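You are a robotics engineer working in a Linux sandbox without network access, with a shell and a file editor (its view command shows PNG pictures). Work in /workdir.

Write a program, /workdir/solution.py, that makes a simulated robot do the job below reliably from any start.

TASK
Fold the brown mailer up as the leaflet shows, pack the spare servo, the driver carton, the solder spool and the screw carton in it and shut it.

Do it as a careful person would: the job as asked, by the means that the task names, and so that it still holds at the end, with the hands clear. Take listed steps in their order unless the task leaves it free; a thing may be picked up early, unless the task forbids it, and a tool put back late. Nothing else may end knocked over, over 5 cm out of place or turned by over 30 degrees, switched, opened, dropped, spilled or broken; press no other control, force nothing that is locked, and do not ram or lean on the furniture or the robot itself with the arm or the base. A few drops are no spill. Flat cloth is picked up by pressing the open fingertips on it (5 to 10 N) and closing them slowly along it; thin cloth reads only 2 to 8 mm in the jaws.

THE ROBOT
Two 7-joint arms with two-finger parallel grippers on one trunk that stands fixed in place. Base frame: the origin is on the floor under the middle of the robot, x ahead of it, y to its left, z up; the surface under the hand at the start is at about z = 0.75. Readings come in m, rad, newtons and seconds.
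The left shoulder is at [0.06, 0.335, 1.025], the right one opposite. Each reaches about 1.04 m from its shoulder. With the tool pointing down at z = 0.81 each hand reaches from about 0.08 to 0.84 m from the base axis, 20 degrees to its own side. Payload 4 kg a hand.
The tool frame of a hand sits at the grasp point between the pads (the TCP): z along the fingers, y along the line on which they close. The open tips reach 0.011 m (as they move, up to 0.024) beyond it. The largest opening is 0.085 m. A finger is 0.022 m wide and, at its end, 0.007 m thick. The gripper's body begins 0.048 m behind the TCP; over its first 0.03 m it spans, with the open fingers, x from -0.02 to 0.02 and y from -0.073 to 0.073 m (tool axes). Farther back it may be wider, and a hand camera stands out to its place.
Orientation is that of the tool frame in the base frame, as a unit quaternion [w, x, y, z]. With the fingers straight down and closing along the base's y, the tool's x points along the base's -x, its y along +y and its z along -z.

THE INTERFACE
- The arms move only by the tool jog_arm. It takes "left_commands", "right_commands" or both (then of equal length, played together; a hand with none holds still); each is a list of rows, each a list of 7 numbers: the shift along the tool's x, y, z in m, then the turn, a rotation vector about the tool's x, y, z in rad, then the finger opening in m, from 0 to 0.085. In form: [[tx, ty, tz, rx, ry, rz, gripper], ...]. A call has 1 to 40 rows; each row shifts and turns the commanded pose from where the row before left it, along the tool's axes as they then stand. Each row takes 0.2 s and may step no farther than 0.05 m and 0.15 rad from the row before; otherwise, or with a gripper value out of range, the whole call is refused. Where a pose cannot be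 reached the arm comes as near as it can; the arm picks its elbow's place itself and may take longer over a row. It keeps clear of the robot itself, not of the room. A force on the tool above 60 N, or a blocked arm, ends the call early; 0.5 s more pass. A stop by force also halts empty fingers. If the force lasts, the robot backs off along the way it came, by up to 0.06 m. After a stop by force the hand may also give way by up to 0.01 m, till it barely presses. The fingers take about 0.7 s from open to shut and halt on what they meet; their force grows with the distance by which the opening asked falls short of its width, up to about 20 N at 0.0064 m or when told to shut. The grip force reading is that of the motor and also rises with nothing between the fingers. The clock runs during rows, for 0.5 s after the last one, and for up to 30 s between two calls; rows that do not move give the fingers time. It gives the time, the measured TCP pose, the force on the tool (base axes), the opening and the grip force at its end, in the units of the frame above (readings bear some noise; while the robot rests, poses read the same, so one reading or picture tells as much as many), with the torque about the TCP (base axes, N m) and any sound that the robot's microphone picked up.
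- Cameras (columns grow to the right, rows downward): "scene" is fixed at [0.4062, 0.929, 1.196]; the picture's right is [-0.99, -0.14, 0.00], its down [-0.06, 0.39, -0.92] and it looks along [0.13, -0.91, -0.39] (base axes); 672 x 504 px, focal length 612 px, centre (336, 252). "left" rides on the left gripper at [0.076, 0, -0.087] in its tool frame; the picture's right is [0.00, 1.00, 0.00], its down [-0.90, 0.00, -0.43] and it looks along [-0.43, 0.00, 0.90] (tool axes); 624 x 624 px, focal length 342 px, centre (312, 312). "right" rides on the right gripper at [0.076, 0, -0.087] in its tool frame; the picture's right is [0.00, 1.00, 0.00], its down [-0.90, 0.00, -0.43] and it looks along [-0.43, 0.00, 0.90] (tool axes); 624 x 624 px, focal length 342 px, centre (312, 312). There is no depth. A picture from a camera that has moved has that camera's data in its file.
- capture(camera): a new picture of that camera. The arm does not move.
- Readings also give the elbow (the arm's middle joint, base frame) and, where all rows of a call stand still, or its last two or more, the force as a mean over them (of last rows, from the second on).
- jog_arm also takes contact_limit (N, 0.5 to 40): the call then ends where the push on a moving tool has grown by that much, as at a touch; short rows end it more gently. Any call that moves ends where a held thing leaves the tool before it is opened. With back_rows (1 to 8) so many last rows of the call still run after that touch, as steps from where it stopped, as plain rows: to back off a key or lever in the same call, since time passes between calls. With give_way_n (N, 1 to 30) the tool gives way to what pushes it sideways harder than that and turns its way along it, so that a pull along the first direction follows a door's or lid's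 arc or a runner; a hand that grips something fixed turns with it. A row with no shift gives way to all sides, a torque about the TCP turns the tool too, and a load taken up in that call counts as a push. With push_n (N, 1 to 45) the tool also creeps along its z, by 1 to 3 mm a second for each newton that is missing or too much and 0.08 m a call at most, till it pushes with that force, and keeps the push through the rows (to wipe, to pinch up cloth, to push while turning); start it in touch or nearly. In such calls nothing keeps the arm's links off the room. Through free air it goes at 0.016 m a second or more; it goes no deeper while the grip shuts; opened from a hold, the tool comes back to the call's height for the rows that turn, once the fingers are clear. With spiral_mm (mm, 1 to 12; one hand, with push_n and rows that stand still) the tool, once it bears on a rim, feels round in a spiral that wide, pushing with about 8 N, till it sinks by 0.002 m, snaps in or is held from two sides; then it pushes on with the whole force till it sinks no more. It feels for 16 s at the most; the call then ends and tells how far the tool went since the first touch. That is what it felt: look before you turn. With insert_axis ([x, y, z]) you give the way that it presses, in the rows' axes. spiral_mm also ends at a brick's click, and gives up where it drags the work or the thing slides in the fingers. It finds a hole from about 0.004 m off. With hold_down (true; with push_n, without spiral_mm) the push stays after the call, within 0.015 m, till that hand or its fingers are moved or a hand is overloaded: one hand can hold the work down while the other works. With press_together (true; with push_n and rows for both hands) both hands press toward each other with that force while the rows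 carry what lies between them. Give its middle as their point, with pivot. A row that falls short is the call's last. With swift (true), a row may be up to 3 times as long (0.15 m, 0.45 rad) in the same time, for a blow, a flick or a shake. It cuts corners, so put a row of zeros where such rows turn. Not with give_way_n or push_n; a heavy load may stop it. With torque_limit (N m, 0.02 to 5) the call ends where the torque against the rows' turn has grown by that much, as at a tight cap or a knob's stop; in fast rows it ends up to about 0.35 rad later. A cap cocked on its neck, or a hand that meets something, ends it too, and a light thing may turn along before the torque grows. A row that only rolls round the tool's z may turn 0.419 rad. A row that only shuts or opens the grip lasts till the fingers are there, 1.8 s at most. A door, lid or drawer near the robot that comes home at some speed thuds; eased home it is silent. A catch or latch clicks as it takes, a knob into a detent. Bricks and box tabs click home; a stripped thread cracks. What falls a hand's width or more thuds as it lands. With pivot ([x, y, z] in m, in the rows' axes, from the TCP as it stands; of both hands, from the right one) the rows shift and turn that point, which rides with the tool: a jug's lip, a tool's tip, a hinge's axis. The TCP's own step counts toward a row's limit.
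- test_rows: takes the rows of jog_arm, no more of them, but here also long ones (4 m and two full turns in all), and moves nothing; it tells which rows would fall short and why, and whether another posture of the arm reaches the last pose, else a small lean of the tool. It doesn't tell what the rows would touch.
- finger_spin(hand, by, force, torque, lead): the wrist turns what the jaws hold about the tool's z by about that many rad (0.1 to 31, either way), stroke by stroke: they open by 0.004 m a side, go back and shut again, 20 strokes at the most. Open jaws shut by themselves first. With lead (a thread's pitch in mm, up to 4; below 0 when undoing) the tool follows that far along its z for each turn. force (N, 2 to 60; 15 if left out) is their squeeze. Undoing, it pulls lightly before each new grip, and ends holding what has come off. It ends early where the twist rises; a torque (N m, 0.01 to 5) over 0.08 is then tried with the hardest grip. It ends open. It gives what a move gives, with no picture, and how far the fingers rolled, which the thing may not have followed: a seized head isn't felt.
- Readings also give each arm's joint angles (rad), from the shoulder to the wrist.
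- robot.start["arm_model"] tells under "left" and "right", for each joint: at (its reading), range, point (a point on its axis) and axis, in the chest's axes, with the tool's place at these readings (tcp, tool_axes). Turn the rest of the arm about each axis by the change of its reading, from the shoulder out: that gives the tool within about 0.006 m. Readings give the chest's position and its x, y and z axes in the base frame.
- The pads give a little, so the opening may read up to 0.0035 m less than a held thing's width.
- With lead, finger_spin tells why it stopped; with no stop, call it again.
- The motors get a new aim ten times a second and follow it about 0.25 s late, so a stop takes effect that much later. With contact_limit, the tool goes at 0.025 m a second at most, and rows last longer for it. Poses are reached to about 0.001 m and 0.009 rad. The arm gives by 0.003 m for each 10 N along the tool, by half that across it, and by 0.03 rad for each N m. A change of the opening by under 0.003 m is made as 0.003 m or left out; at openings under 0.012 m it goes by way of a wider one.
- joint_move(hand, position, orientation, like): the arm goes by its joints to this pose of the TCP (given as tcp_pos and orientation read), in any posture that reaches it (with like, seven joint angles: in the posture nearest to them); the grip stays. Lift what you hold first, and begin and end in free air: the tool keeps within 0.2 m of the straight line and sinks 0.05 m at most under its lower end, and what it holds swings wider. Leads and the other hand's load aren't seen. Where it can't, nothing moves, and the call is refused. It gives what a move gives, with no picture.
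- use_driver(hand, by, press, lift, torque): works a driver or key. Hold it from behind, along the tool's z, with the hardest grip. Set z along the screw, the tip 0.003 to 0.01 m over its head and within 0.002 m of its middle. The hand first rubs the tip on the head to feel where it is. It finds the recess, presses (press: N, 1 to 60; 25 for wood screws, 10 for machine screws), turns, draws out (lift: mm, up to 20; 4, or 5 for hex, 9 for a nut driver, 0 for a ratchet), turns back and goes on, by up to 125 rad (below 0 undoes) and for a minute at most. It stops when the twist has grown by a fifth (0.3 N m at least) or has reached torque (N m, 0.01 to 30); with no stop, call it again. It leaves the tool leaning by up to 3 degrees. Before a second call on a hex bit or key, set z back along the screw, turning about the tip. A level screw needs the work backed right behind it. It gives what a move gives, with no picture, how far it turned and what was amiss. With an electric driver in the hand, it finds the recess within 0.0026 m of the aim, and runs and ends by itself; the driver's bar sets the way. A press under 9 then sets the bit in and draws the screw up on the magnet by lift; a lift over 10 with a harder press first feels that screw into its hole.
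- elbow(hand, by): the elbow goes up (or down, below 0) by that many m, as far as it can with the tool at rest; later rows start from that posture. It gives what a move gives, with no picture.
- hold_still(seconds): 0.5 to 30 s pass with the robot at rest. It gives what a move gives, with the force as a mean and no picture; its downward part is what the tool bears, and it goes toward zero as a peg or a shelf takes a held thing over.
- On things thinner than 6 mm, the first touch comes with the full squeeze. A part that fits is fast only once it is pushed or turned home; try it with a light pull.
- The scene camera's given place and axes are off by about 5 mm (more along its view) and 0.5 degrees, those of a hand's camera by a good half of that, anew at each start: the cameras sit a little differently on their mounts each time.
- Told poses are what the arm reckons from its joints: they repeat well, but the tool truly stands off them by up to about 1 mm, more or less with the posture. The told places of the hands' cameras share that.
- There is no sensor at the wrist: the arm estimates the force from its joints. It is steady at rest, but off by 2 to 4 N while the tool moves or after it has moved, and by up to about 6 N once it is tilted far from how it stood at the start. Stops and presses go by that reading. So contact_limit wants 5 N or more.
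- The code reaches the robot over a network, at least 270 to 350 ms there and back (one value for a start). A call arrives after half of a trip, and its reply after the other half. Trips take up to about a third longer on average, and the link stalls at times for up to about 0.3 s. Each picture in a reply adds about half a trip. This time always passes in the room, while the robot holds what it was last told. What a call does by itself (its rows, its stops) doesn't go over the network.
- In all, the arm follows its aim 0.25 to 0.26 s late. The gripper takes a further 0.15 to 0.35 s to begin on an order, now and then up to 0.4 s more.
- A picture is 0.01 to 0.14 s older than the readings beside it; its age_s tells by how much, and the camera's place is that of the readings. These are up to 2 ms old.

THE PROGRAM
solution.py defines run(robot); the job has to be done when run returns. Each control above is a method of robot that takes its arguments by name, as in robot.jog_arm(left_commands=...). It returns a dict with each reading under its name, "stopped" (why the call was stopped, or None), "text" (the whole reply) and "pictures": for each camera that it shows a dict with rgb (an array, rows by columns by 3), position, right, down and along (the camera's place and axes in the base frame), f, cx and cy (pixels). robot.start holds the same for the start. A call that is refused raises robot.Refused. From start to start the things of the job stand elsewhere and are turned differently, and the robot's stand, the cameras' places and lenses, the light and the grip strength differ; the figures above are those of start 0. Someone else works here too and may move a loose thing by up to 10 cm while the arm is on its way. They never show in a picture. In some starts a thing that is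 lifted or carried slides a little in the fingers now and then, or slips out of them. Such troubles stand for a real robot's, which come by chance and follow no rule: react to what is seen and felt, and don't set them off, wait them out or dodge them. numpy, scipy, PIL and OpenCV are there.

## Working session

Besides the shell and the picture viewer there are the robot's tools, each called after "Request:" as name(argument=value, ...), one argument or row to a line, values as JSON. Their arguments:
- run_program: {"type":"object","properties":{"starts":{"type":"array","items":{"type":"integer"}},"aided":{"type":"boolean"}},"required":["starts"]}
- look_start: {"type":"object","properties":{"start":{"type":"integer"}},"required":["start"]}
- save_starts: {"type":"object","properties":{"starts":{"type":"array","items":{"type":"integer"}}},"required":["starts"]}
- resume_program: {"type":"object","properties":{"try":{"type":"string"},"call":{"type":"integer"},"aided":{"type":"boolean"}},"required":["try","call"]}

Start 0 reads:
time: 0.0
left_tcp_pos: [0.4117, 0.2043, 1.086]
left_orientation: [0.0, 0.0, 1.0, 0.0]
left_ft_force: [0.0, 0.0, 0.0]
left_wrist_torque: [0.0, 0.0, 0.0]
left_grip_width: 0.0852
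left_finger_force: 0.2
left_joint angles: [0.021, 0.171, -0.386, 1.555, 0.065, 1.428, 2.731]
left_elbow: [0.1288, 0.3339, 1.44]
right_tcp_pos: [0.4437, -0.1197, 1.0447]
right_orientation: [0.0, -0.001, 1.0, 0.0]
right_ft_force: [0.0, 0.0, 0.0]
right_wrist_torque: [0.0, 0.0, 0.0]
right_grip_width: 0.0852
right_finger_force: 0.0
right_joint angles: [0.086, 0.38, -0.606, 1.463, 0.216, 1.367, 2.442]
right_elbow: [0.2132, -0.3231, 1.4171]
chest position: [-0.0, 0.0001, 1.0248]
chest axes: [[1.0, 0.0004, 0.0], [-0.0004, 1.0, 0.0], [0.0, 0.0, 1.0]]
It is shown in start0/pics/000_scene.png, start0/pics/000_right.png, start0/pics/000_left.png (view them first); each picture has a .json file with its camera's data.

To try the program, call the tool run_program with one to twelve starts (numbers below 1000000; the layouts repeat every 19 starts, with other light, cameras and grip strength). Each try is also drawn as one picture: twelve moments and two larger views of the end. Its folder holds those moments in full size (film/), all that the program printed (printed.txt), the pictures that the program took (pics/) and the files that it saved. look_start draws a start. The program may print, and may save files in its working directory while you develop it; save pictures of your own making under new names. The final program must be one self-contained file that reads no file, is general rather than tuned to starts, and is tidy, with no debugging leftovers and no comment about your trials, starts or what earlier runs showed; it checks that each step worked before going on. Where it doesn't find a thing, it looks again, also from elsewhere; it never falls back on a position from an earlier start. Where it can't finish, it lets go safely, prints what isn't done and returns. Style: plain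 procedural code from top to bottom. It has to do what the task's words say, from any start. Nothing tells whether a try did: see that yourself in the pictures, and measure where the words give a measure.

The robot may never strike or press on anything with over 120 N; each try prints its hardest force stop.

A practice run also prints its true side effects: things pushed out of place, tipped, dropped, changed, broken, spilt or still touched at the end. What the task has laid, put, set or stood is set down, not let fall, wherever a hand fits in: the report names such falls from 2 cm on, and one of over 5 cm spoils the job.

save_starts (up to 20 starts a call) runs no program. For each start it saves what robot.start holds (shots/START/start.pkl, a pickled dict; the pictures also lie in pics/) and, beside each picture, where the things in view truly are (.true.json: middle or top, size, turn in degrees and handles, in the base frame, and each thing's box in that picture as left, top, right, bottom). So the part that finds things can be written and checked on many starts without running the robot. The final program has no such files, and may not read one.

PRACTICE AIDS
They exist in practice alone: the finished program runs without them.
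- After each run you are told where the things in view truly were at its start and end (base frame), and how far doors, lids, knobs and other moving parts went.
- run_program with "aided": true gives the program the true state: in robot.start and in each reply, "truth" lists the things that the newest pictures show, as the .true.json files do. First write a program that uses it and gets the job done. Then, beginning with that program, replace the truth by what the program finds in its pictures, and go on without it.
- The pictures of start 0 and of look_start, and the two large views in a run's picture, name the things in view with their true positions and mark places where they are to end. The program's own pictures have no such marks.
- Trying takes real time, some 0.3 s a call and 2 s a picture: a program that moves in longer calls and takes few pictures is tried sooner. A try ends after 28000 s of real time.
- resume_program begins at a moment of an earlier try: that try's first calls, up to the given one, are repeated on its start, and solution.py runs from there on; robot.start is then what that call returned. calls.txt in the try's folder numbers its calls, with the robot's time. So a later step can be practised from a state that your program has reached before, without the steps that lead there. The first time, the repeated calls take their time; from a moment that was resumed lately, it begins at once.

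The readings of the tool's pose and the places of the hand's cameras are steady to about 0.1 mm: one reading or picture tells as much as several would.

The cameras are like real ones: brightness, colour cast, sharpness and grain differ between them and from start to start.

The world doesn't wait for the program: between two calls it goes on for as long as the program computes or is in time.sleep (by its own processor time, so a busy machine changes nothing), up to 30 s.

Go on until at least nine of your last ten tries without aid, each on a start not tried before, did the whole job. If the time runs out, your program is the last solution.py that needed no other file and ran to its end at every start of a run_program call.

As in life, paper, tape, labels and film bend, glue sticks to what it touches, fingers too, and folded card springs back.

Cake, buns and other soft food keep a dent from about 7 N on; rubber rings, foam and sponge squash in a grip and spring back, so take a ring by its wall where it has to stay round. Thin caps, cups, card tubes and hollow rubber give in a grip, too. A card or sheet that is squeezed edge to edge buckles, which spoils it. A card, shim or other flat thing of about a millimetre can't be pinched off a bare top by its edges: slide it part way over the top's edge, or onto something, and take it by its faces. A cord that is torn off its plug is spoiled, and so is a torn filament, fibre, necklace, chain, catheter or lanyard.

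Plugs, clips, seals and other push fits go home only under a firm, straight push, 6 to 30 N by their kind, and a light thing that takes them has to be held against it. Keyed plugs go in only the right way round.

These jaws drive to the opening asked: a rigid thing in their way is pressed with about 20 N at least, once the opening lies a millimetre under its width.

```bash
cd /workdir; ls -laR . | head -50; cat start0/pics/*.json; nproc; free -g; python3 -V
```

```text
.:
total 16
drwxr-xr-x  4 agent agent 4096 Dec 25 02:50 .
drwxr-xr-x 22 root  root  4096 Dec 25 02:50 ..
drwxr-xr-x  2 agent agent 4096 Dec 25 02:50 pics
drwxr-xr-x  3 agent agent 4096 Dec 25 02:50 start0

./pics:
total 8
drwxr-xr-x 2 agent agent 4096 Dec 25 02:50 .
drwxr-xr-x 4 agent agent 4096 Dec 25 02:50 ..

./start0:
total 12
drwxr-xr-x 3 agent agent 4096 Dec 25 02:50 .
drwxr-xr-x 4 agent agent 4096 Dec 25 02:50 ..
drwxr-xr-x 2 agent agent 4096 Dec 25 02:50 pics

./start0/pics:
total 1648
drwxr-xr-x 2 agent agent   4096 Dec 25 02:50 .
drwxr-xr-x 3 agent agent   4096 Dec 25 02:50 ..
-rw-r--r-- 1 agent agent    193 Jan  1  1970 000_left.json
-rw-r--r-- 1 agent agent 570079 Jan  1  1970 000_left.png
-rw-r--r-- 1 agent agent    196 Jan  1  1970 000_right.json
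-rw-r--r-- 1 agent agent 617865 Jan  1  1970 000_right.png
-rw-r--r-- 1 agent agent    193 Jan  1  1970 000_scene.json
-rw-r--r-- 1 agent agent 472953 Jan  1  1970 000_scene.png
{"position": [0.3353, 0.2045, 1.1727], "right": [-0.0002, 1.0, 0.001], "down": [0.9032, -0.0002, 0.4294], "along": [0.4294, 0.001, -0.9032], "f": 342.0, "cx": 312.0, "cy": 312.0, "age_s": 0.09}{"position": [0.3667, -0.1193, 1.1316], "right": [-0.0011, 1.0, 0.0007], "down": [0.9035, 0.0007, 0.4287], "along": [0.4287, 0.0012, -0.9035], "f": 342.0, "cx": 312.0, "cy": 312.0, "age_s": 0.088}{"position": [0.4062, 0.929, 1.196], "right": [-0.99, -0.141, 0.0], "down": [-0.0556, 0.3901, -0.9191], "along": [0.1296, -0.9099, -0.394], "f": 612.4, "cx": 336.0, "cy": 252.0, "age_s": 0.089}2
               total        used        free      shared  buff/cache   available
Mem:               3           0           3           0           0           3
Swap:              0           0           0
Python 3.13.15
```

View /workdir/start0/pics/000_scene.png

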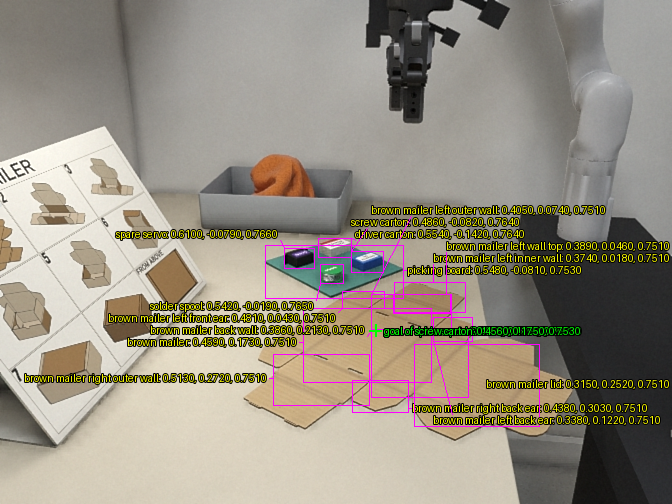

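View /workdir/start0/pics/000_right.png

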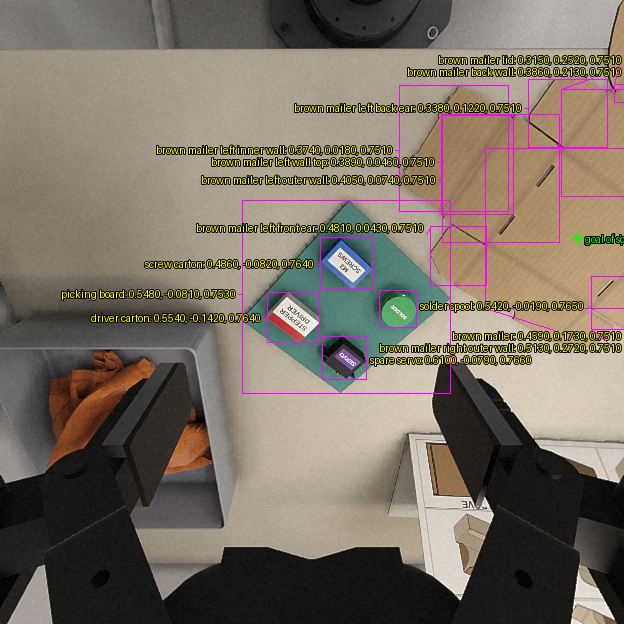

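View /workdir/start0/pics/000_left.png

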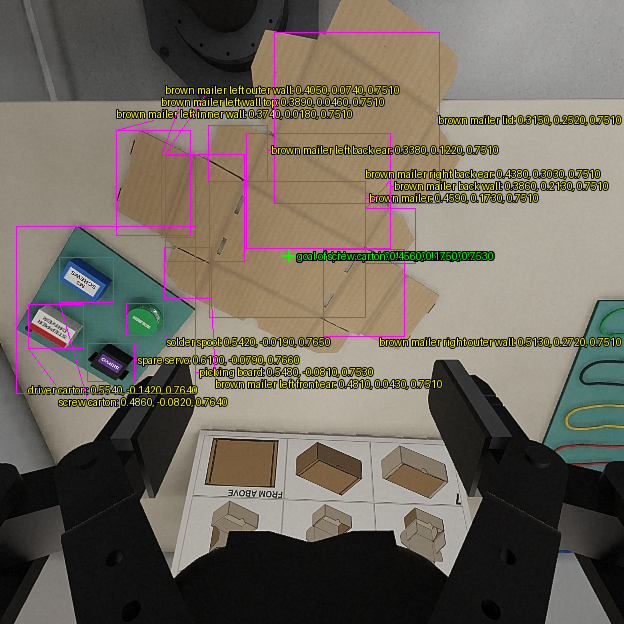

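Request:
save_starts(
  starts=[0,1,2,3,4,5,6,7,8,9,10,11,12,13,14,15,16,17,18],
)

```text
shots/0: start.pkl, pics/000_scene.true.json, pics/000_right.true.json, pics/000_left.true.json
shots/1: start.pkl, pics/000_scene.true.json, pics/000_right.true.json, pics/000_left.true.json
shots/2: start.pkl, pics/000_scene.true.json, pics/000_right.true.json, pics/000_left.true.json
shots/3: start.pkl, pics/000_scene.true.json, pics/000_right.true.json, pics/000_left.true.json
shots/4: start.pkl, pics/000_scene.true.json, pics/000_right.true.json, pics/000_left.true.json
shots/5: start.pkl, pics/000_scene.true.json, pics/000_right.true.json, pics/000_left.true.json
shots/6: start.pkl, pics/000_scene.true.json, pics/000_right.true.json, pics/000_left.true.json
shots/7: start.pkl, pics/000_scene.true.json, pics/000_right.true.json, pics/000_left.true.json
shots/8: start.pkl, pics/000_scene.true.json, pics/000_right.true.json, pics/000_left.true.json
shots/9: start.pkl, pics/000_scene.true.json, pics/000_right.true.json, pics/000_left.true.json
shots/10: start.pkl, pics/000_scene.true.json, pics/000_right.true.json, pics/000_left.true.json
shots/11: start.pkl, pics/000_scene.true.json, pics/000_right.true.json, pics/000_left.true.json
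shots/12: start.pkl, pics/000_scene.true.json, pics/000_right.true.json, pics/000_left.true.json
shots/13: start.pkl, pics/000_scene.true.json, pics/000_right.true.json, pics/000_left.true.json
shots/14: start.pkl, pics/000_scene.true.json, pics/000_right.true.json, pics/000_left.true.json
shots/15: start.pkl, pics/000_scene.true.json, pics/000_right.true.json, pics/000_left.true.json
shots/16: start.pkl, pics/000_scene.true.json, pics/000_right.true.json, pics/000_left.true.json
shots/17: start.pkl, pics/000_scene.true.json, pics/000_right.true.json, pics/000_left.true.json
shots/18: start.pkl, pics/000_scene.true.json, pics/000_right.true.json, pics/000_left.true.json
```

```bash
cd /workdir; ls -R shots/0; cat shots/0/pics/000_scene.true.json; echo; python3 -c "
import pickle
d=pickle.load(open('shots/0/start.pkl','rb'))
for k,v in d.items():
    if k=='pictures':
        for c,p in v.items(): print(c,{a:(b.shape if hasattr(b,'shape') else b) for a,b in p.items()})
    else: print(k,':',v)
"
```

```text
shots/0:
pics
start.pkl

shots/0/pics:
000_left.json
000_left.png
000_left.true.json
000_right.json
000_right.png
000_right.true.json
000_scene.json
000_scene.png
000_scene.true.json
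{"time_s": 0.0, "things": [{"name": "brown mailer", "centre": [0.459, 0.173, 0.751], "size": [0.166, 0.108, 0.003], "yaw": 61.0, "tilt": 0, "foot_top_z": [0.75, 0.753], "box": [303, 308, 431, 382]}, {"name": "spare servo", "centre": [0.61, -0.079, 0.766], "size": [0.054, 0.036, 0.02], "yaw": -132.0, "tilt": 0, "foot_top_z": [0.756, 0.776], "box": [284, 248, 314, 268]}, {"name": "brown mailer inside", "top": [0.456, 0.175, 0.753], "size": [0.122, 0.081], "yaw": 61.0}, {"name": "driver carton", "centre": [0.554, -0.142, 0.764], "size": [0.05, 0.036, 0.017], "yaw": -132.0, "tilt": 0, "foot_top_z": [0.756, 0.773], "box": [318, 238, 351, 257]}, {"name": "solder spool", "centre": [0.542, -0.019, 0.765], "size": [0.04, 0.04, 0.018], "yaw": -132.0, "tilt": 0, "foot_top_z": [0.756, 0.774], "box": [320, 264, 343, 283]}, {"name": "screw carton", "centre": [0.486, -0.082, 0.764], "size": [0.048, 0.032, 0.017], "yaw": -132.0, "tilt": 0, "foot_top_z": [0.756, 0.773], "box": [351, 251, 383, 272]}, {"name": "picking board", "centre": [0.548, -0.081, 0.753], "size": [0.17, 0.19, 0.006], "yaw": -132.0, "tilt": 0, "foot_top_z": [0.75, 0.756], "box": [265, 245, 403, 298]}, {"name": "brown mailer left inner wall", "centre": [0.374, 0.018, 0.751], "handles": [[0.364, 0.0, 0.751]], "moves": "turns", "axis": [-0.88, 0.48, 0.0], "pivot": [0.388, 0.043, 0.751], "now": 0.0, "shut_open": [90.0, 0.0], "box": [394, 282, 465, 312]}, {"name": "brown mailer back wall", "centre": [0.386, 0.213, 0.751], "moves": "turns", "axis": [0.48, 0.88, 0.0], "pivot": [0.412, 0.199, 0.751], "now": -0.0, "shut_open": [90.0, 0.0], "box": [371, 329, 468, 397]}, {"name": "brown mailer left front ear", "centre": [0.481, 0.043, 0.751], "handles": [[0.469, 0.029, 0.751]], "moves": "turns", "axis": [-0.88, 0.48, 0.0], "pivot":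 [0.494, 0.063, 0.751], "now": -0.0, "shut_open": [90.0, 0.0], "box": [342, 291, 384, 308]}, {"name": "brown mailer left wall top", "centre": [0.389, 0.046, 0.751], "moves": "turns", "axis": [-0.88, 0.48, 0.0], "pivot": [0.391, 0.049, 0.751], "now": 0.0, "shut_open": [90.0, 0.0], "box": [393, 294, 450, 313]}, {"name": "brown mailer right back ear", "centre": [0.438, 0.303, 0.751], "handles": [[0.45, 0.317, 0.751]], "moves": "turns", "axis": [0.88, -0.48, 0.0], "pivot": [0.424, 0.283, 0.751], "now": 0.0, "shut_open": [90.0, 0.0], "box": [352, 380, 408, 412]}, {"name": "brown mailer lid", "centre": [0.315, 0.252, 0.751], "moves": "turns", "axis": [0.48, 0.88, 0.0], "pivot": [0.361, 0.227, 0.751], "now": -0.0, "shut_open": [90.0, 0.0], "box": [414, 344, 539, 426]}, {"name": "brown mailer left back ear", "centre": [0.338, 0.122, 0.751], "handles": [[0.332, 0.104, 0.751]], "moves": "turns", "axis": [-0.88, 0.48, 0.0], "pivot": [0.347, 0.143, 0.751], "now": 0.0, "shut_open": [90.0, 0.0], "box": [433, 317, 472, 341]}, {"name": "brown mailer left outer wall", "centre": [0.405, 0.074, 0.751], "moves": "turns", "axis": [-0.88, 0.48, 0.0], "pivot": [0.419, 0.1, 0.751], "now": -0.0, "shut_open": [90.0, 0.0], "box": [371, 294, 451, 329]}, {"name": "brown mailer right outer wall", "centre": [0.513, 0.272, 0.751], "moves": "turns", "axis": [0.88, -0.48, 0.0], "pivot": [0.499, 0.246, 0.751], "now": -0.0, "shut_open": [90.0, 0.0], "box": [273, 354, 369, 405]}]}
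stopped : None
text : time: 0.0
left_tcp_pos: [0.4117, 0.2043, 1.086]
left_orientation: [0.0, 0.0, 1.0, 0.0]
left_ft_force: [0.0, 0.0, 0.0]
left_wrist_torque: [0.0, 0.0, 0.0]
left_grip_width: 0.0852
left_finger_force: 0.2
left_joint angles: [0.021, 0.171, -0.386, 1.555, 0.065, 1.428, 2.731]
left_elbow: [0.1288, 0.3339, 1.44]
right_tcp_pos: [0.4437, -0.1197, 1.0447]
right_orientation: [0.0, -0.001, 1.0, 0.0]
right_ft_force: [0.0, 0.0, 0.0]
right_wrist_torque: [0.0, 0.0, 0.0]
right_grip_width: 0.0852
right_finger_force: 0.0
right_joint angles: [0.086, 0.38, -0.606, 1.463, 0.216, 1.367, 2.442]
right_elbow: [0.2132, -0.3231, 1.4171]
chest position: [-0.0, 0.0001, 1.0248]
chest axes: [[1.0, 0.0004, 0.0], [-0.0004, 1.0, 0.0], [0.0, 0.0, 1.0]]
time : 0.0
left_tcp_pos : [0.4117, 0.2043, 1.086]
left_orientation : [0.0, 0.0, 1.0, 0.0]
left_ft_force : [0.0, 0.0, 0.0]
left_wrist_torque : [0.0, 0.0, 0.0]
left_grip_width : 0.0852
left_finger_force : 0.2
left_joint angles : [0.021, 0.171, -0.386, 1.555, 0.065, 1.428, 2.731]
left_elbow : [0.1288, 0.3339, 1.44]
right_tcp_pos : [0.4437, -0.1197, 1.0447]
right_orientation : [0.0, -0.001, 1.0, 0.0]
right_ft_force : [0.0, 0.0, 0.0]
right_wrist_torque : [0.0, 0.0, 0.0]
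right_grip_width : 0.0852
right_finger_force : 0.0
right_joint angles : [0.086, 0.38, -0.606, 1.463, 0.216, 1.367, 2.442]
right_elbow : [0.2132, -0.3231, 1.4171]
chest position : [-0.0, 0.0001, 1.0248]
chest axes : [[1.0, 0.0004, 0.0], [-0.0004, 1.0, 0.0], [0.0, 0.0, 1.0]]
scene {'position': (3,), 'right': (3,), 'down': (3,), 'along': (3,), 'f': 612.4, 'cx': 336.0, 'cy': 252.0, 'age_s': 0.089, 'rgb': (504, 672, 3)}
right {'position': (3,), 'right': (3,), 'down': (3,), 'along': (3,), 'f': 342.0, 'cx': 312.0, 'cy': 312.0, 'age_s': 0.088, 'rgb': (624, 624, 3)}
left {'position': (3,), 'right': (3,), 'down': (3,), 'along': (3,), 'f': 342.0, 'cx': 312.0, 'cy': 312.0, 'age_s': 0.09, 'rgb': (624, 624, 3)}
arm_model : {'left': {'at': [0.02025, 0.17069, -0.38589, 1.55579, 0.0644, 1.42768, 2.73109], 'range': [[-3.05433, 3.05433], [-2.19911, 2.19911], [-3.05433, 3.05433], [0.03491, 2.53073], [-3.05433, 3.05433], [-2.04204, 2.04204], [-3.05433, 3.05433]], 'point': [[0.06, 0.33, -0.1284], [0.0601, 0.3354, 0.0], [0.096, 0.341, 0.2073], [0.1292, 0.3344, 0.415], [0.3159, 0.2463, 0.3857], [0.412, 0.2043, 0.3706], [0.4119, 0.2041, 0.2031]], 'axis': [[0.0, 0.0, -1.0], [0.0203, 0.9998, 0.0], [0.1699, -0.0035, 0.9855], [0.3896, 0.9188, -0.064], [0.9076, -0.3948, -0.1427], [0.3989, 0.917, -0.0002], [-0.0002, -0.0001, -1.0]], 'slides': [False, False, False, False, False, False, False], 'tcp': [0.4119, 0.2041, 0.0611], 'tool_axes': [[-1.0, -0.0002, 0.0002], [-0.0002, 1.0, -0.0001], [-0.0002, -0.0001, -1.0]]}, 'right': {'at': [0.08517, 0.38013, -0.60528, 1.46276, 0.21694, 1.36712, 2.44154], 'range': [[-3.05433, 3.05433], [-2.19911, 2.19911], [-3.05433, 3.05433], [0.03491, 2.53073], [-3.05433, 3.05433], [-2.04204, 2.04204], [-3.05433, 3.05433]], 'point': [[0.06, -0.33, -0.1284], [0.0605, -0.3354,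 0.0], [0.1388, -0.3351, 0.1954], [0.2127, -0.3235, 0.3921], [0.3649, -0.1869, 0.3511], [0.444, -0.1199, 0.3296], [0.4438, -0.1198, 0.1621]], 'axis': [[0.0, 0.0, 1.0], [-0.085, 0.9964, 0.0], [-0.3696, -0.0315, -0.9286], [-0.5965, 0.7744, 0.2111], [-0.7482, -0.6317, 0.2031], [-0.645, 0.7642, 0.0004], [0.0009, 0.0003, 1.0]], 'slides': [False, False, False, False, False, False, False], 'tcp': [0.4436, -0.1198, 0.0201], 'tool_axes': [[-1.0, -0.0011, 0.0009], [-0.0011, 1.0, -0.0003], [-0.0009, -0.0003, -1.0]]}}
```

```bash
cd /workdir; mkdir -p v; python3 -c "
import pickle,cv2,numpy as np
from PIL import Image
ims=[]
for s in range(19):
    d=pickle.load(open(f'shots/{s}/start.pkl','rb'))
    im=d['pictures']['scene']['rgb'].copy()
    cv2.putText(im,str(s),(10,30),0,1,(255,0,0),2)
    ims.append(im)
ims.append(ims[0]*0)
for k in range(2):
    sub=ims[k*10:k*10+10]+[ims[0]*0]*2
    M=np.vstack([np.hstack(sub[r*3:r*3+3]) for r in range(4)])
    Image.fromarray(M).save(f'v/scenes{k}.png')
"
```

```text
(no output)
```

View /workdir/v/scenes0.png

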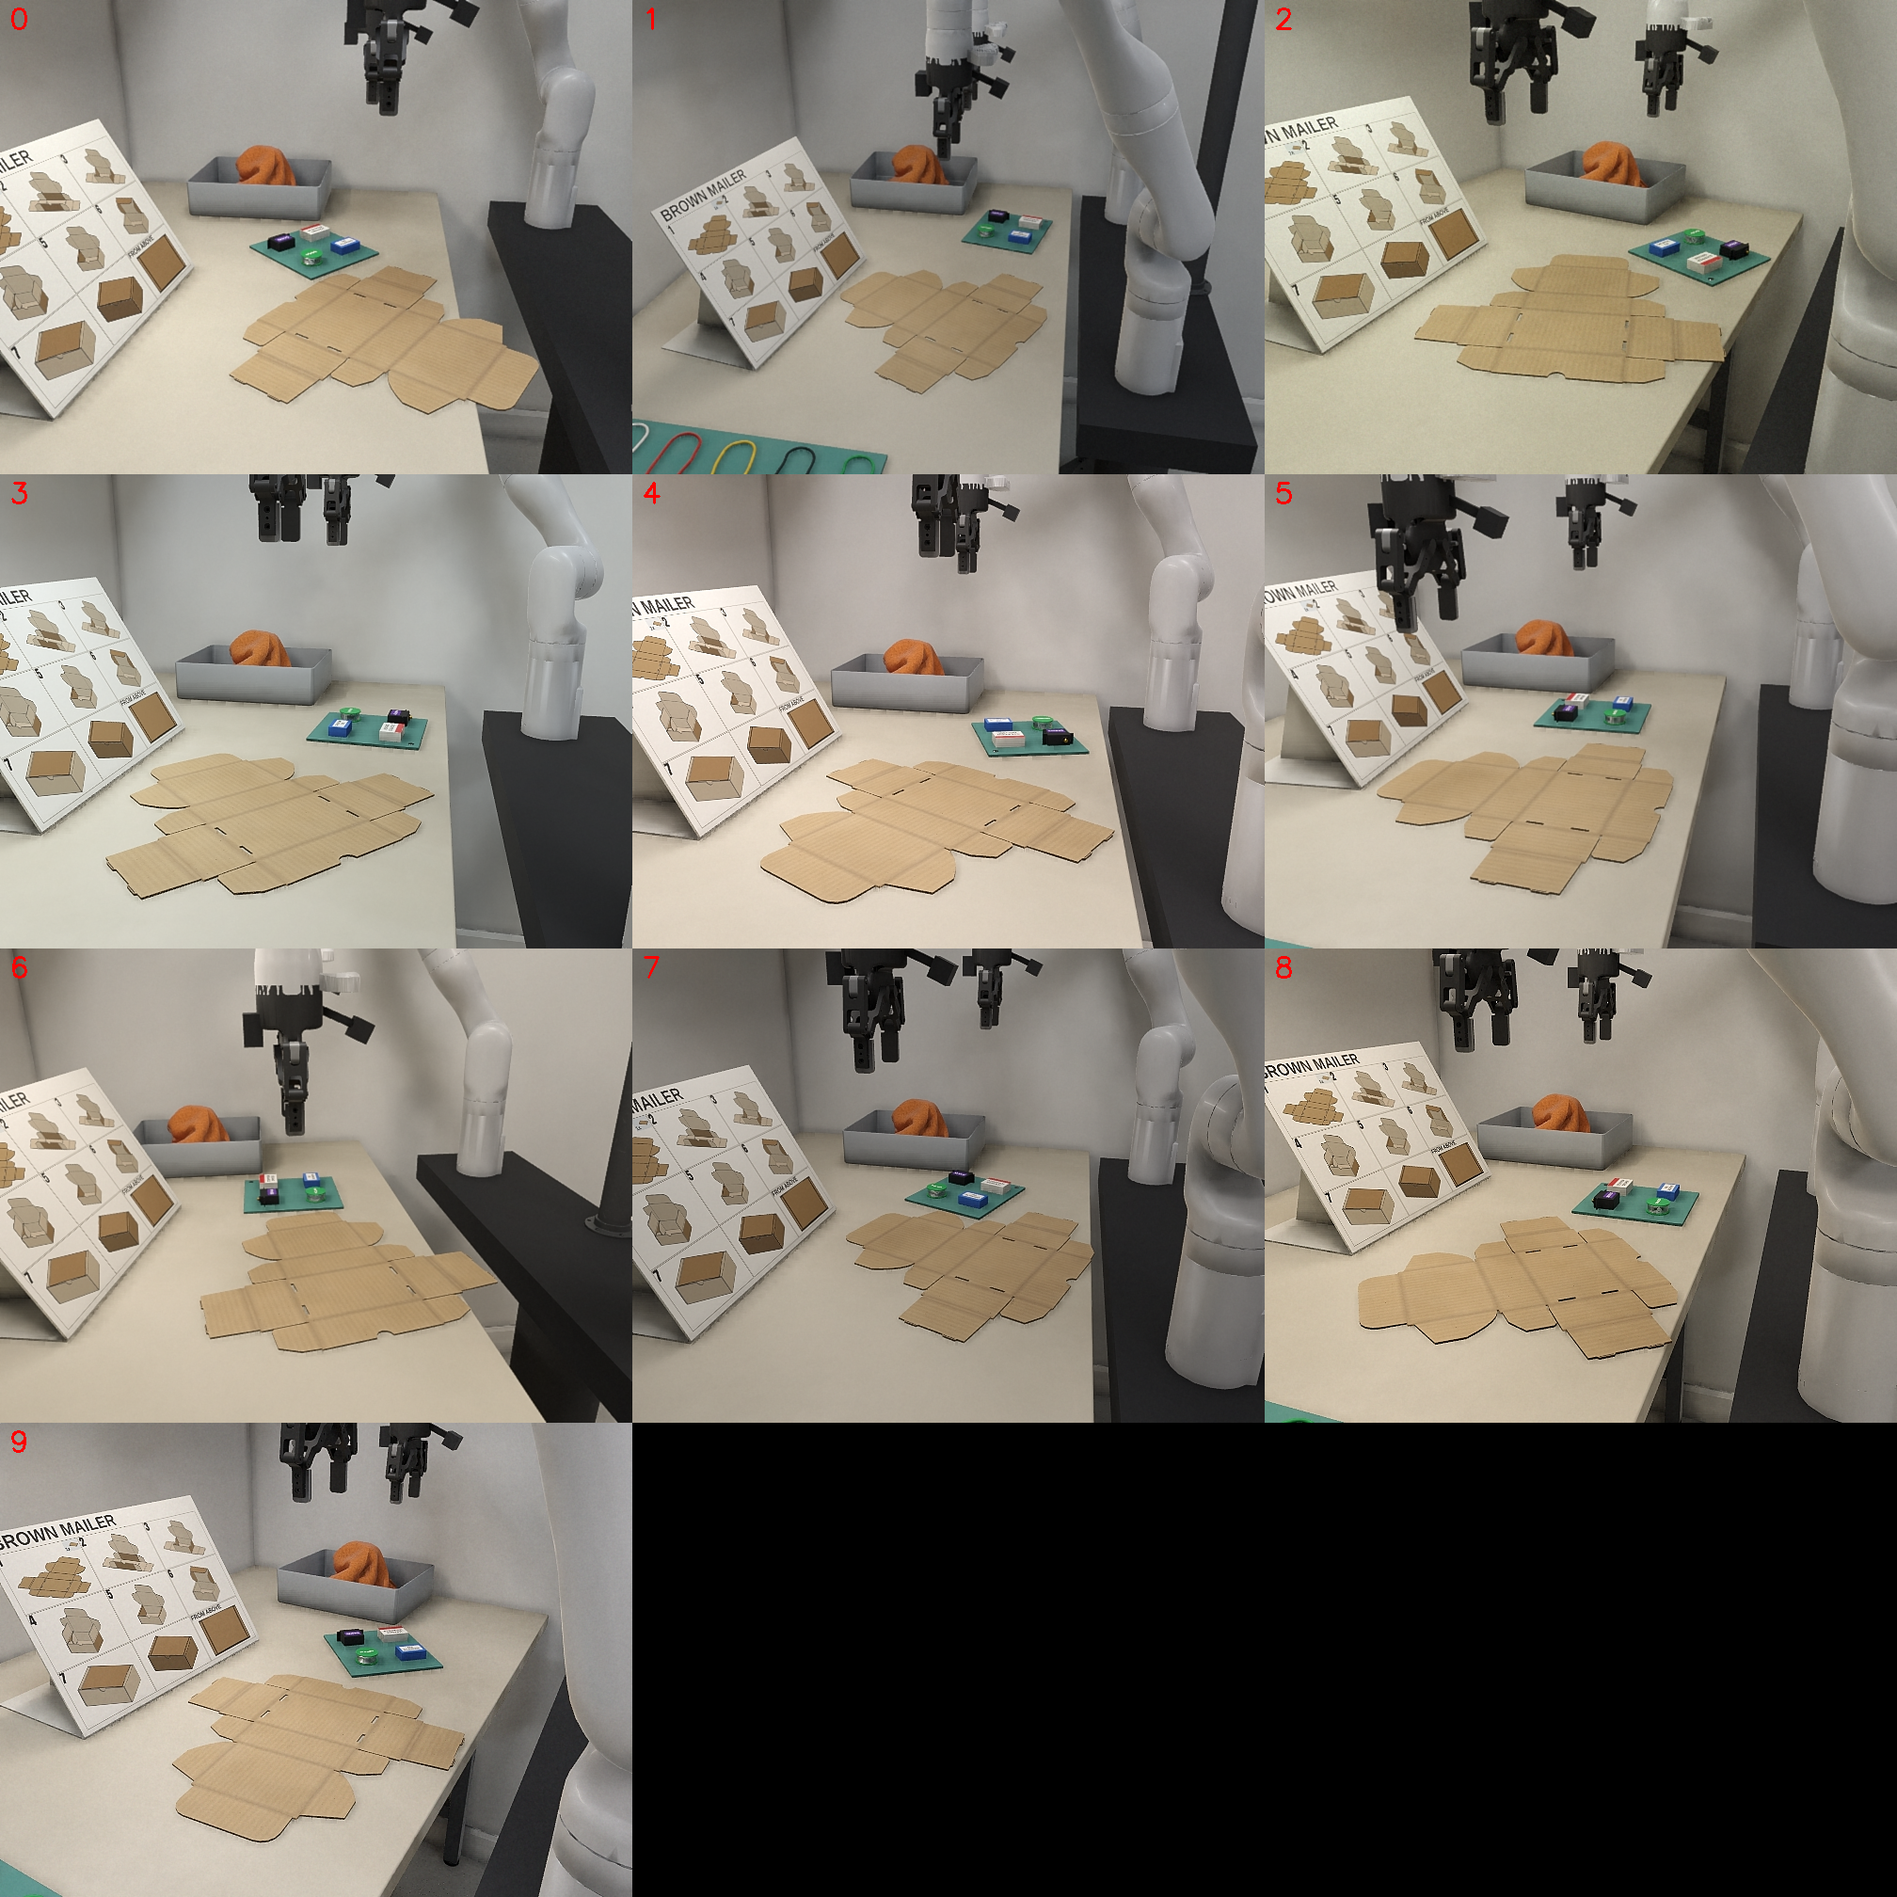

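View /workdir/v/scenes1.png

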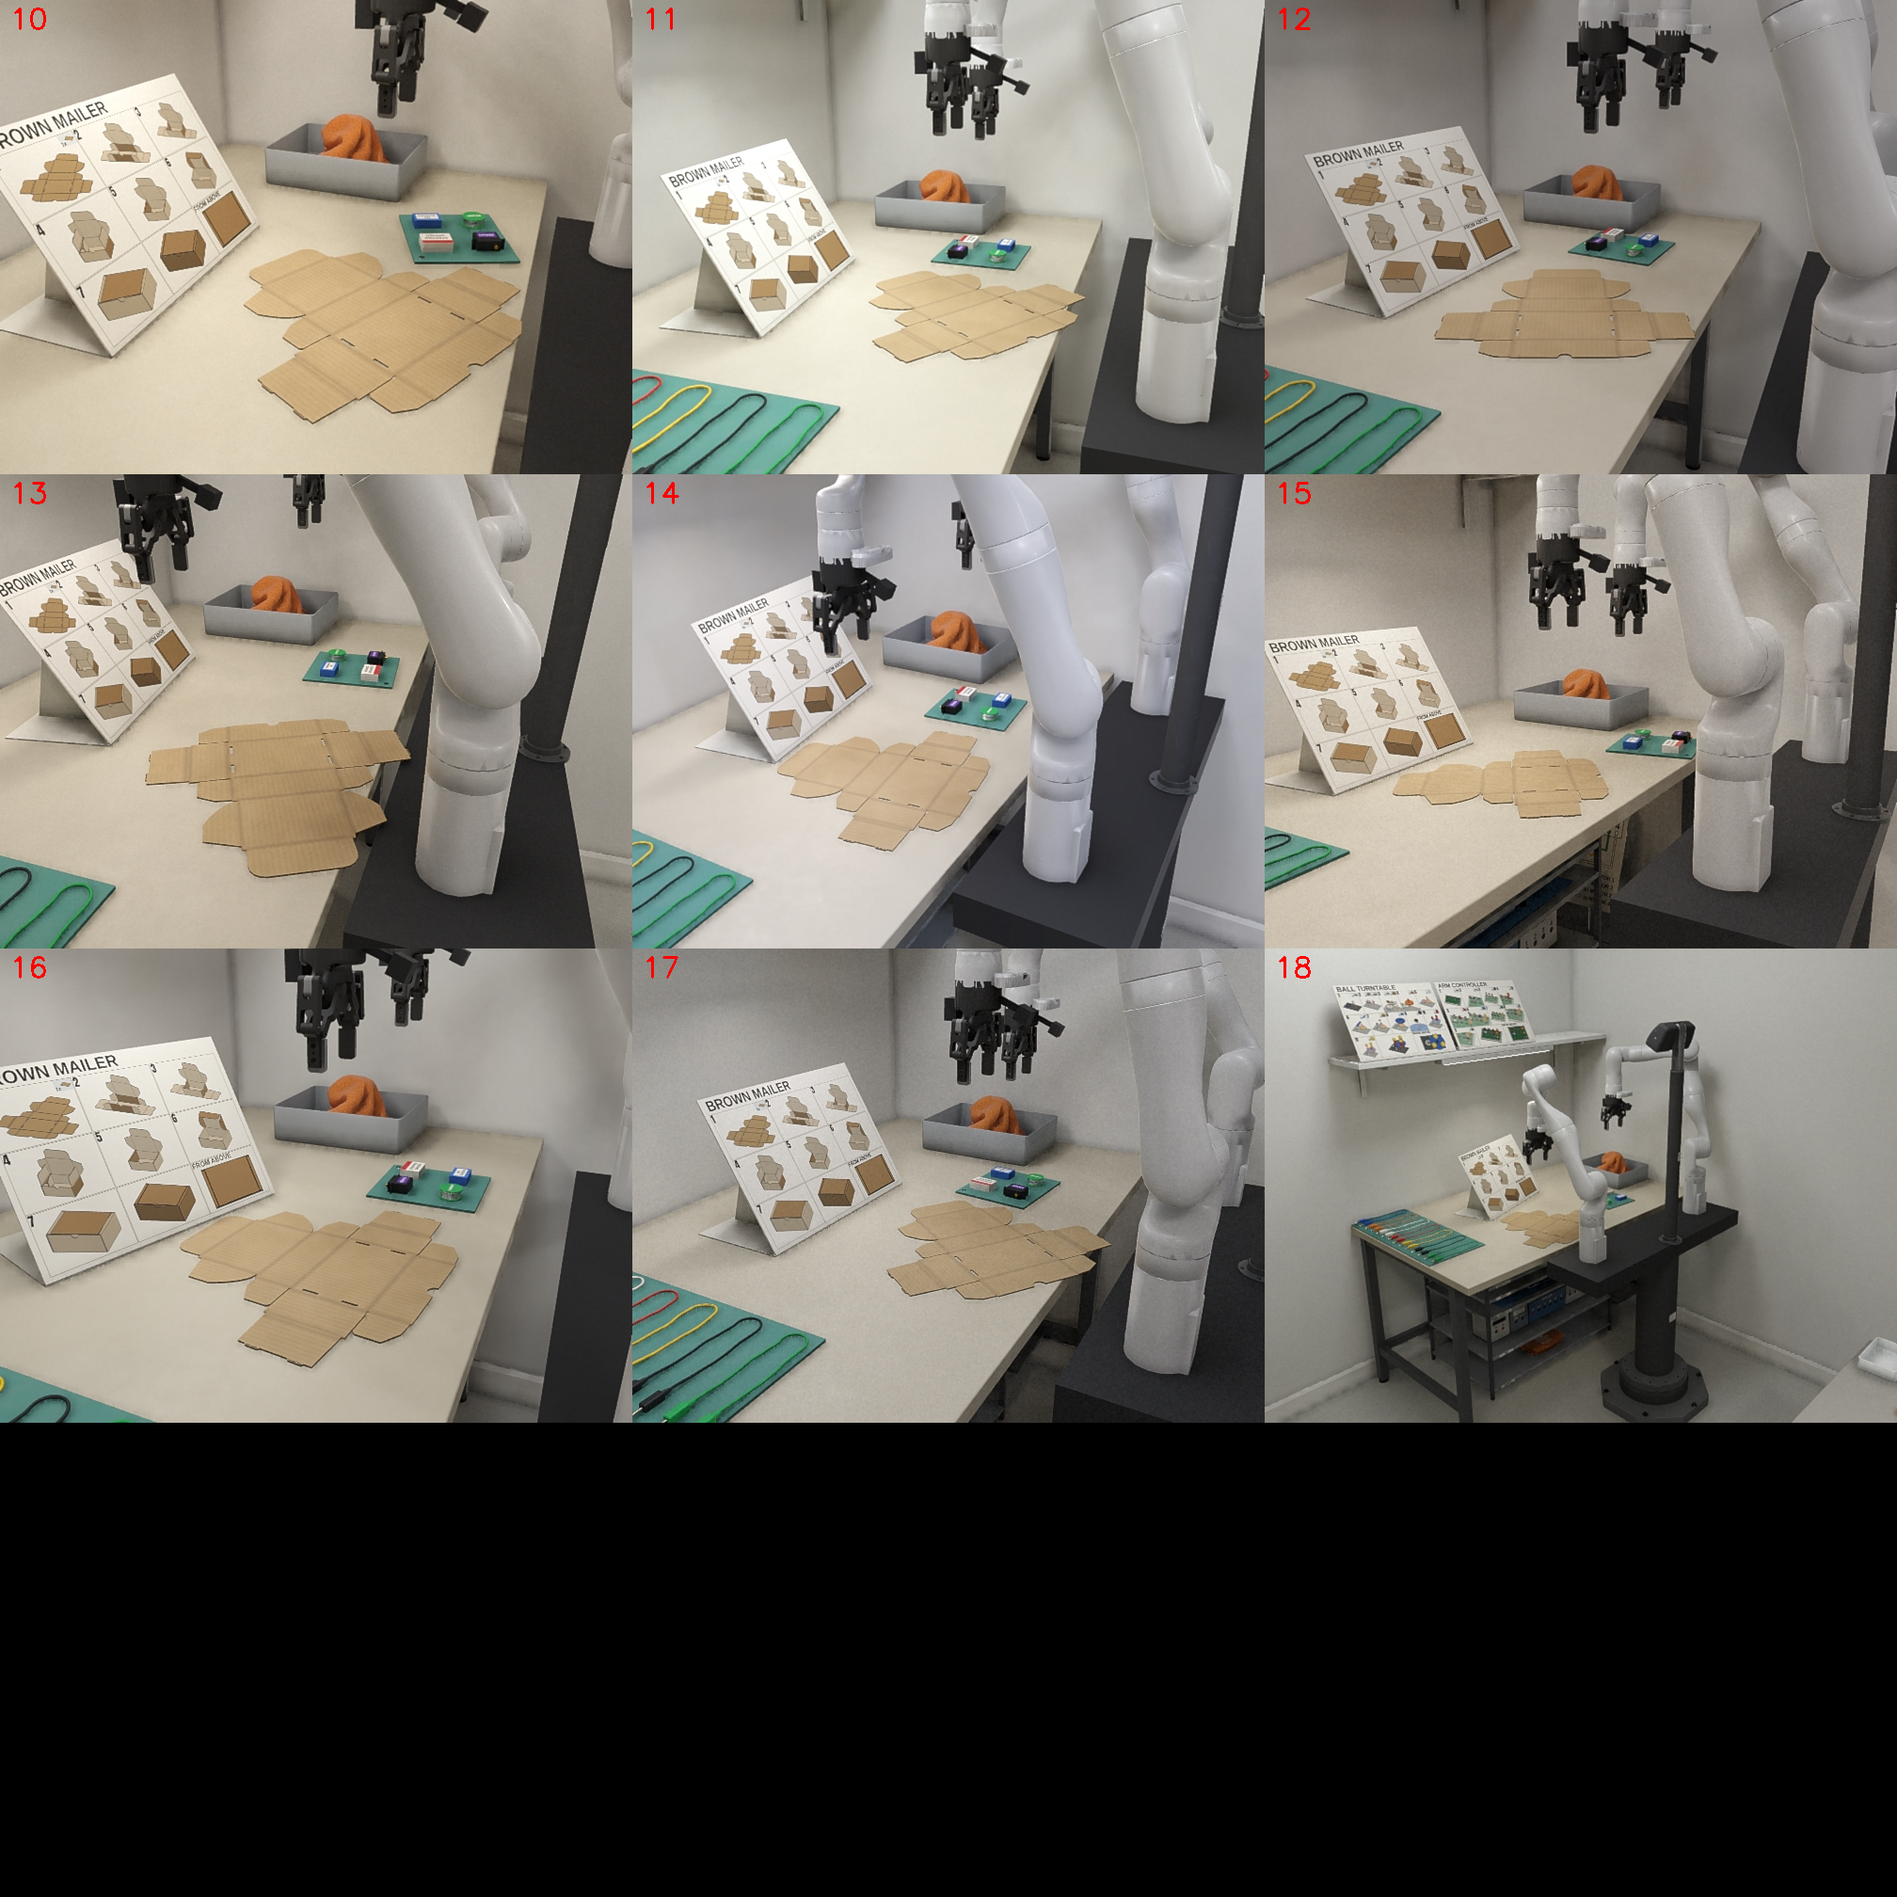

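```bash
cd /workdir; python3 -c "
import json,numpy as np
names={}
for s in range(19):
    T={}
    for c in ['scene','left','right']:
        for t in json.load(open(f'shots/{s}/pics/000_{c}.true.json'))['things']:
            T[t['name']]=t
    m=T['brown mailer']; b=T.get('picking board')
    print(s,m['centre'],m['size'],m['yaw'],'| board',b['centre'],b['yaw'],'|',[ (n[:5],T[n]['size']) for n in ['spare servo','driver carton','solder spool','screw carton'] if n in T])
    a=np.radians(m['yaw']);R=np.array([[np.cos(a),np.sin(a)],[-np.sin(a),np.cos(a)]])
    for n,t in T.items():
        if n.startswith('brown mailer ') and 'pivot' in t:
            c=R@(np.array(t['centre'][:2])-m['centre'][:2]);p=R@(np.array(t['pivot'][:2])-m['centre'][:2]);ax=R@np.array(t['axis'][:2])
            h=R@(np.array(t['handles'][0][:2])-m['centre'][:2]) if 'handles' in t else np.zeros(2)*np.nan
            names.setdefault(n,[]).append(np.r_[c*1000,p*1000,ax,h*1000,t['shut_open'],t['now']])
        elif n=='brown mailer inside':
            c=R@(np.array(t['top'][:2])-m['centre'][:2]); names.setdefault(n,[]).append(np.r_[c*1000,t['size']])
        else: names.setdefault(n,[]).append(np.zeros(1))
np.set_printoptions(suppress=True,precision=1,linewidth=200)
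for n,v in sorted(names.items()): print(n,len(v),np.mean(v,0),'sd',np.std(v,0).max().round(1))
"
```

```text
0 [0.459, 0.173, 0.751] [0.166, 0.108, 0.003] 61.0 | board [0.548, -0.081, 0.753] -132.0 | [('spare', [0.054, 0.036, 0.02]), ('drive', [0.05, 0.036, 0.017]), ('solde', [0.04, 0.04, 0.018]), ('screw', [0.048, 0.032, 0.017])]
1 [0.367, 0.246, 0.751] [0.166, 0.108, 0.003] -114.0 | board [0.336, -0.169, 0.753] 168.0 | [('spare', [0.054, 0.036, 0.02]), ('drive', [0.05, 0.036, 0.017]), ('solde', [0.04, 0.04, 0.018]), ('screw', [0.048, 0.032, 0.017])]
2 [0.436, 0.207, 0.751] [0.166, 0.108, 0.003] -159.0 | board [0.365, -0.14, 0.753] 70.0 | [('spare', [0.054, 0.036, 0.02]), ('drive', [0.05, 0.036, 0.017]), ('solde', [0.04, 0.04, 0.018]), ('screw', [0.048, 0.032, 0.017])]
3 [0.432, 0.143, 0.751] [0.166, 0.108, 0.003] -132.0 | board [0.376, -0.249, 0.753] 86.0 | [('spare', [0.054, 0.036, 0.02]), ('drive', [0.05, 0.036, 0.017]), ('solde', [0.04, 0.04, 0.018]), ('screw', [0.048, 0.032, 0.017])]
4 [0.403, 0.151, 0.751] [0.166, 0.108, 0.003] -27.0 | board [0.329, -0.153, 0.753] 18.0 | [('spare', [0.054, 0.036, 0.02]), ('drive', [0.05, 0.036, 0.017]), ('solde', [0.04, 0.04, 0.018]), ('screw', [0.048, 0.032, 0.017])]
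5 [0.39, 0.251, 0.751] [0.166, 0.108, 0.003] -92.0 | board [0.46, -0.103, 0.753] -87.0 | [('spare', [0.054, 0.036, 0.02]), ('drive', [0.05, 0.036, 0.017]), ('solde', [0.04, 0.04, 0.018]), ('screw', [0.048, 0.032, 0.017])]
6 [0.439, 0.159, 0.751] [0.166, 0.108, 0.003] -168.0 | board [0.5, -0.21, 0.753] -90.0 | [('spare', [0.054, 0.036, 0.02]), ('drive', [0.05, 0.036, 0.017]), ('solde', [0.04, 0.04, 0.018]), ('screw', [0.048, 0.032, 0.017])]
7 [0.322, 0.162, 0.751] [0.166, 0.108, 0.003] -108.0 | board [0.433, -0.109, 0.753] 160.0 | [('spare', [0.054, 0.036, 0.02]), ('drive', [0.05, 0.036, 0.017]), ('solde', [0.04, 0.04, 0.018]), ('screw', [0.048, 0.032, 0.017])]
8 [0.403, 0.184, 0.751] [0.166, 0.108, 0.003] -50.0 | board [0.387, -0.117, 0.753] -90.0 | [('spare', [0.054, 0.036, 0.02]), ('drive', [0.05, 0.036, 0.017]), ('solde', [0.04, 0.04, 0.018]), ('screw', [0.048, 0.032, 0.017])]
9 [0.455, 0.071, 0.751] [0.166, 0.108, 0.003] 4.0 | board [0.479, -0.201, 0.753] -136.0 | [('spare', [0.054, 0.036, 0.02]), ('drive', [0.05, 0.036, 0.017]), ('solde', [0.04, 0.04, 0.018]), ('screw', [0.048, 0.032, 0.017])]Traceback (most recent call last):
  File "<string>", line 10, in <module>
    print(s,m['centre'],m['size'],m['yaw'],'| board',b['centre'],b['yaw'],'|',[ (n[:5],T[n]['size']) for n in ['spare servo','driver carton','solder spool','screw carton'] if n in T])
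                                                     ~^^^^^^^^^^
TypeError: 'NoneType' object is not subscriptable
```

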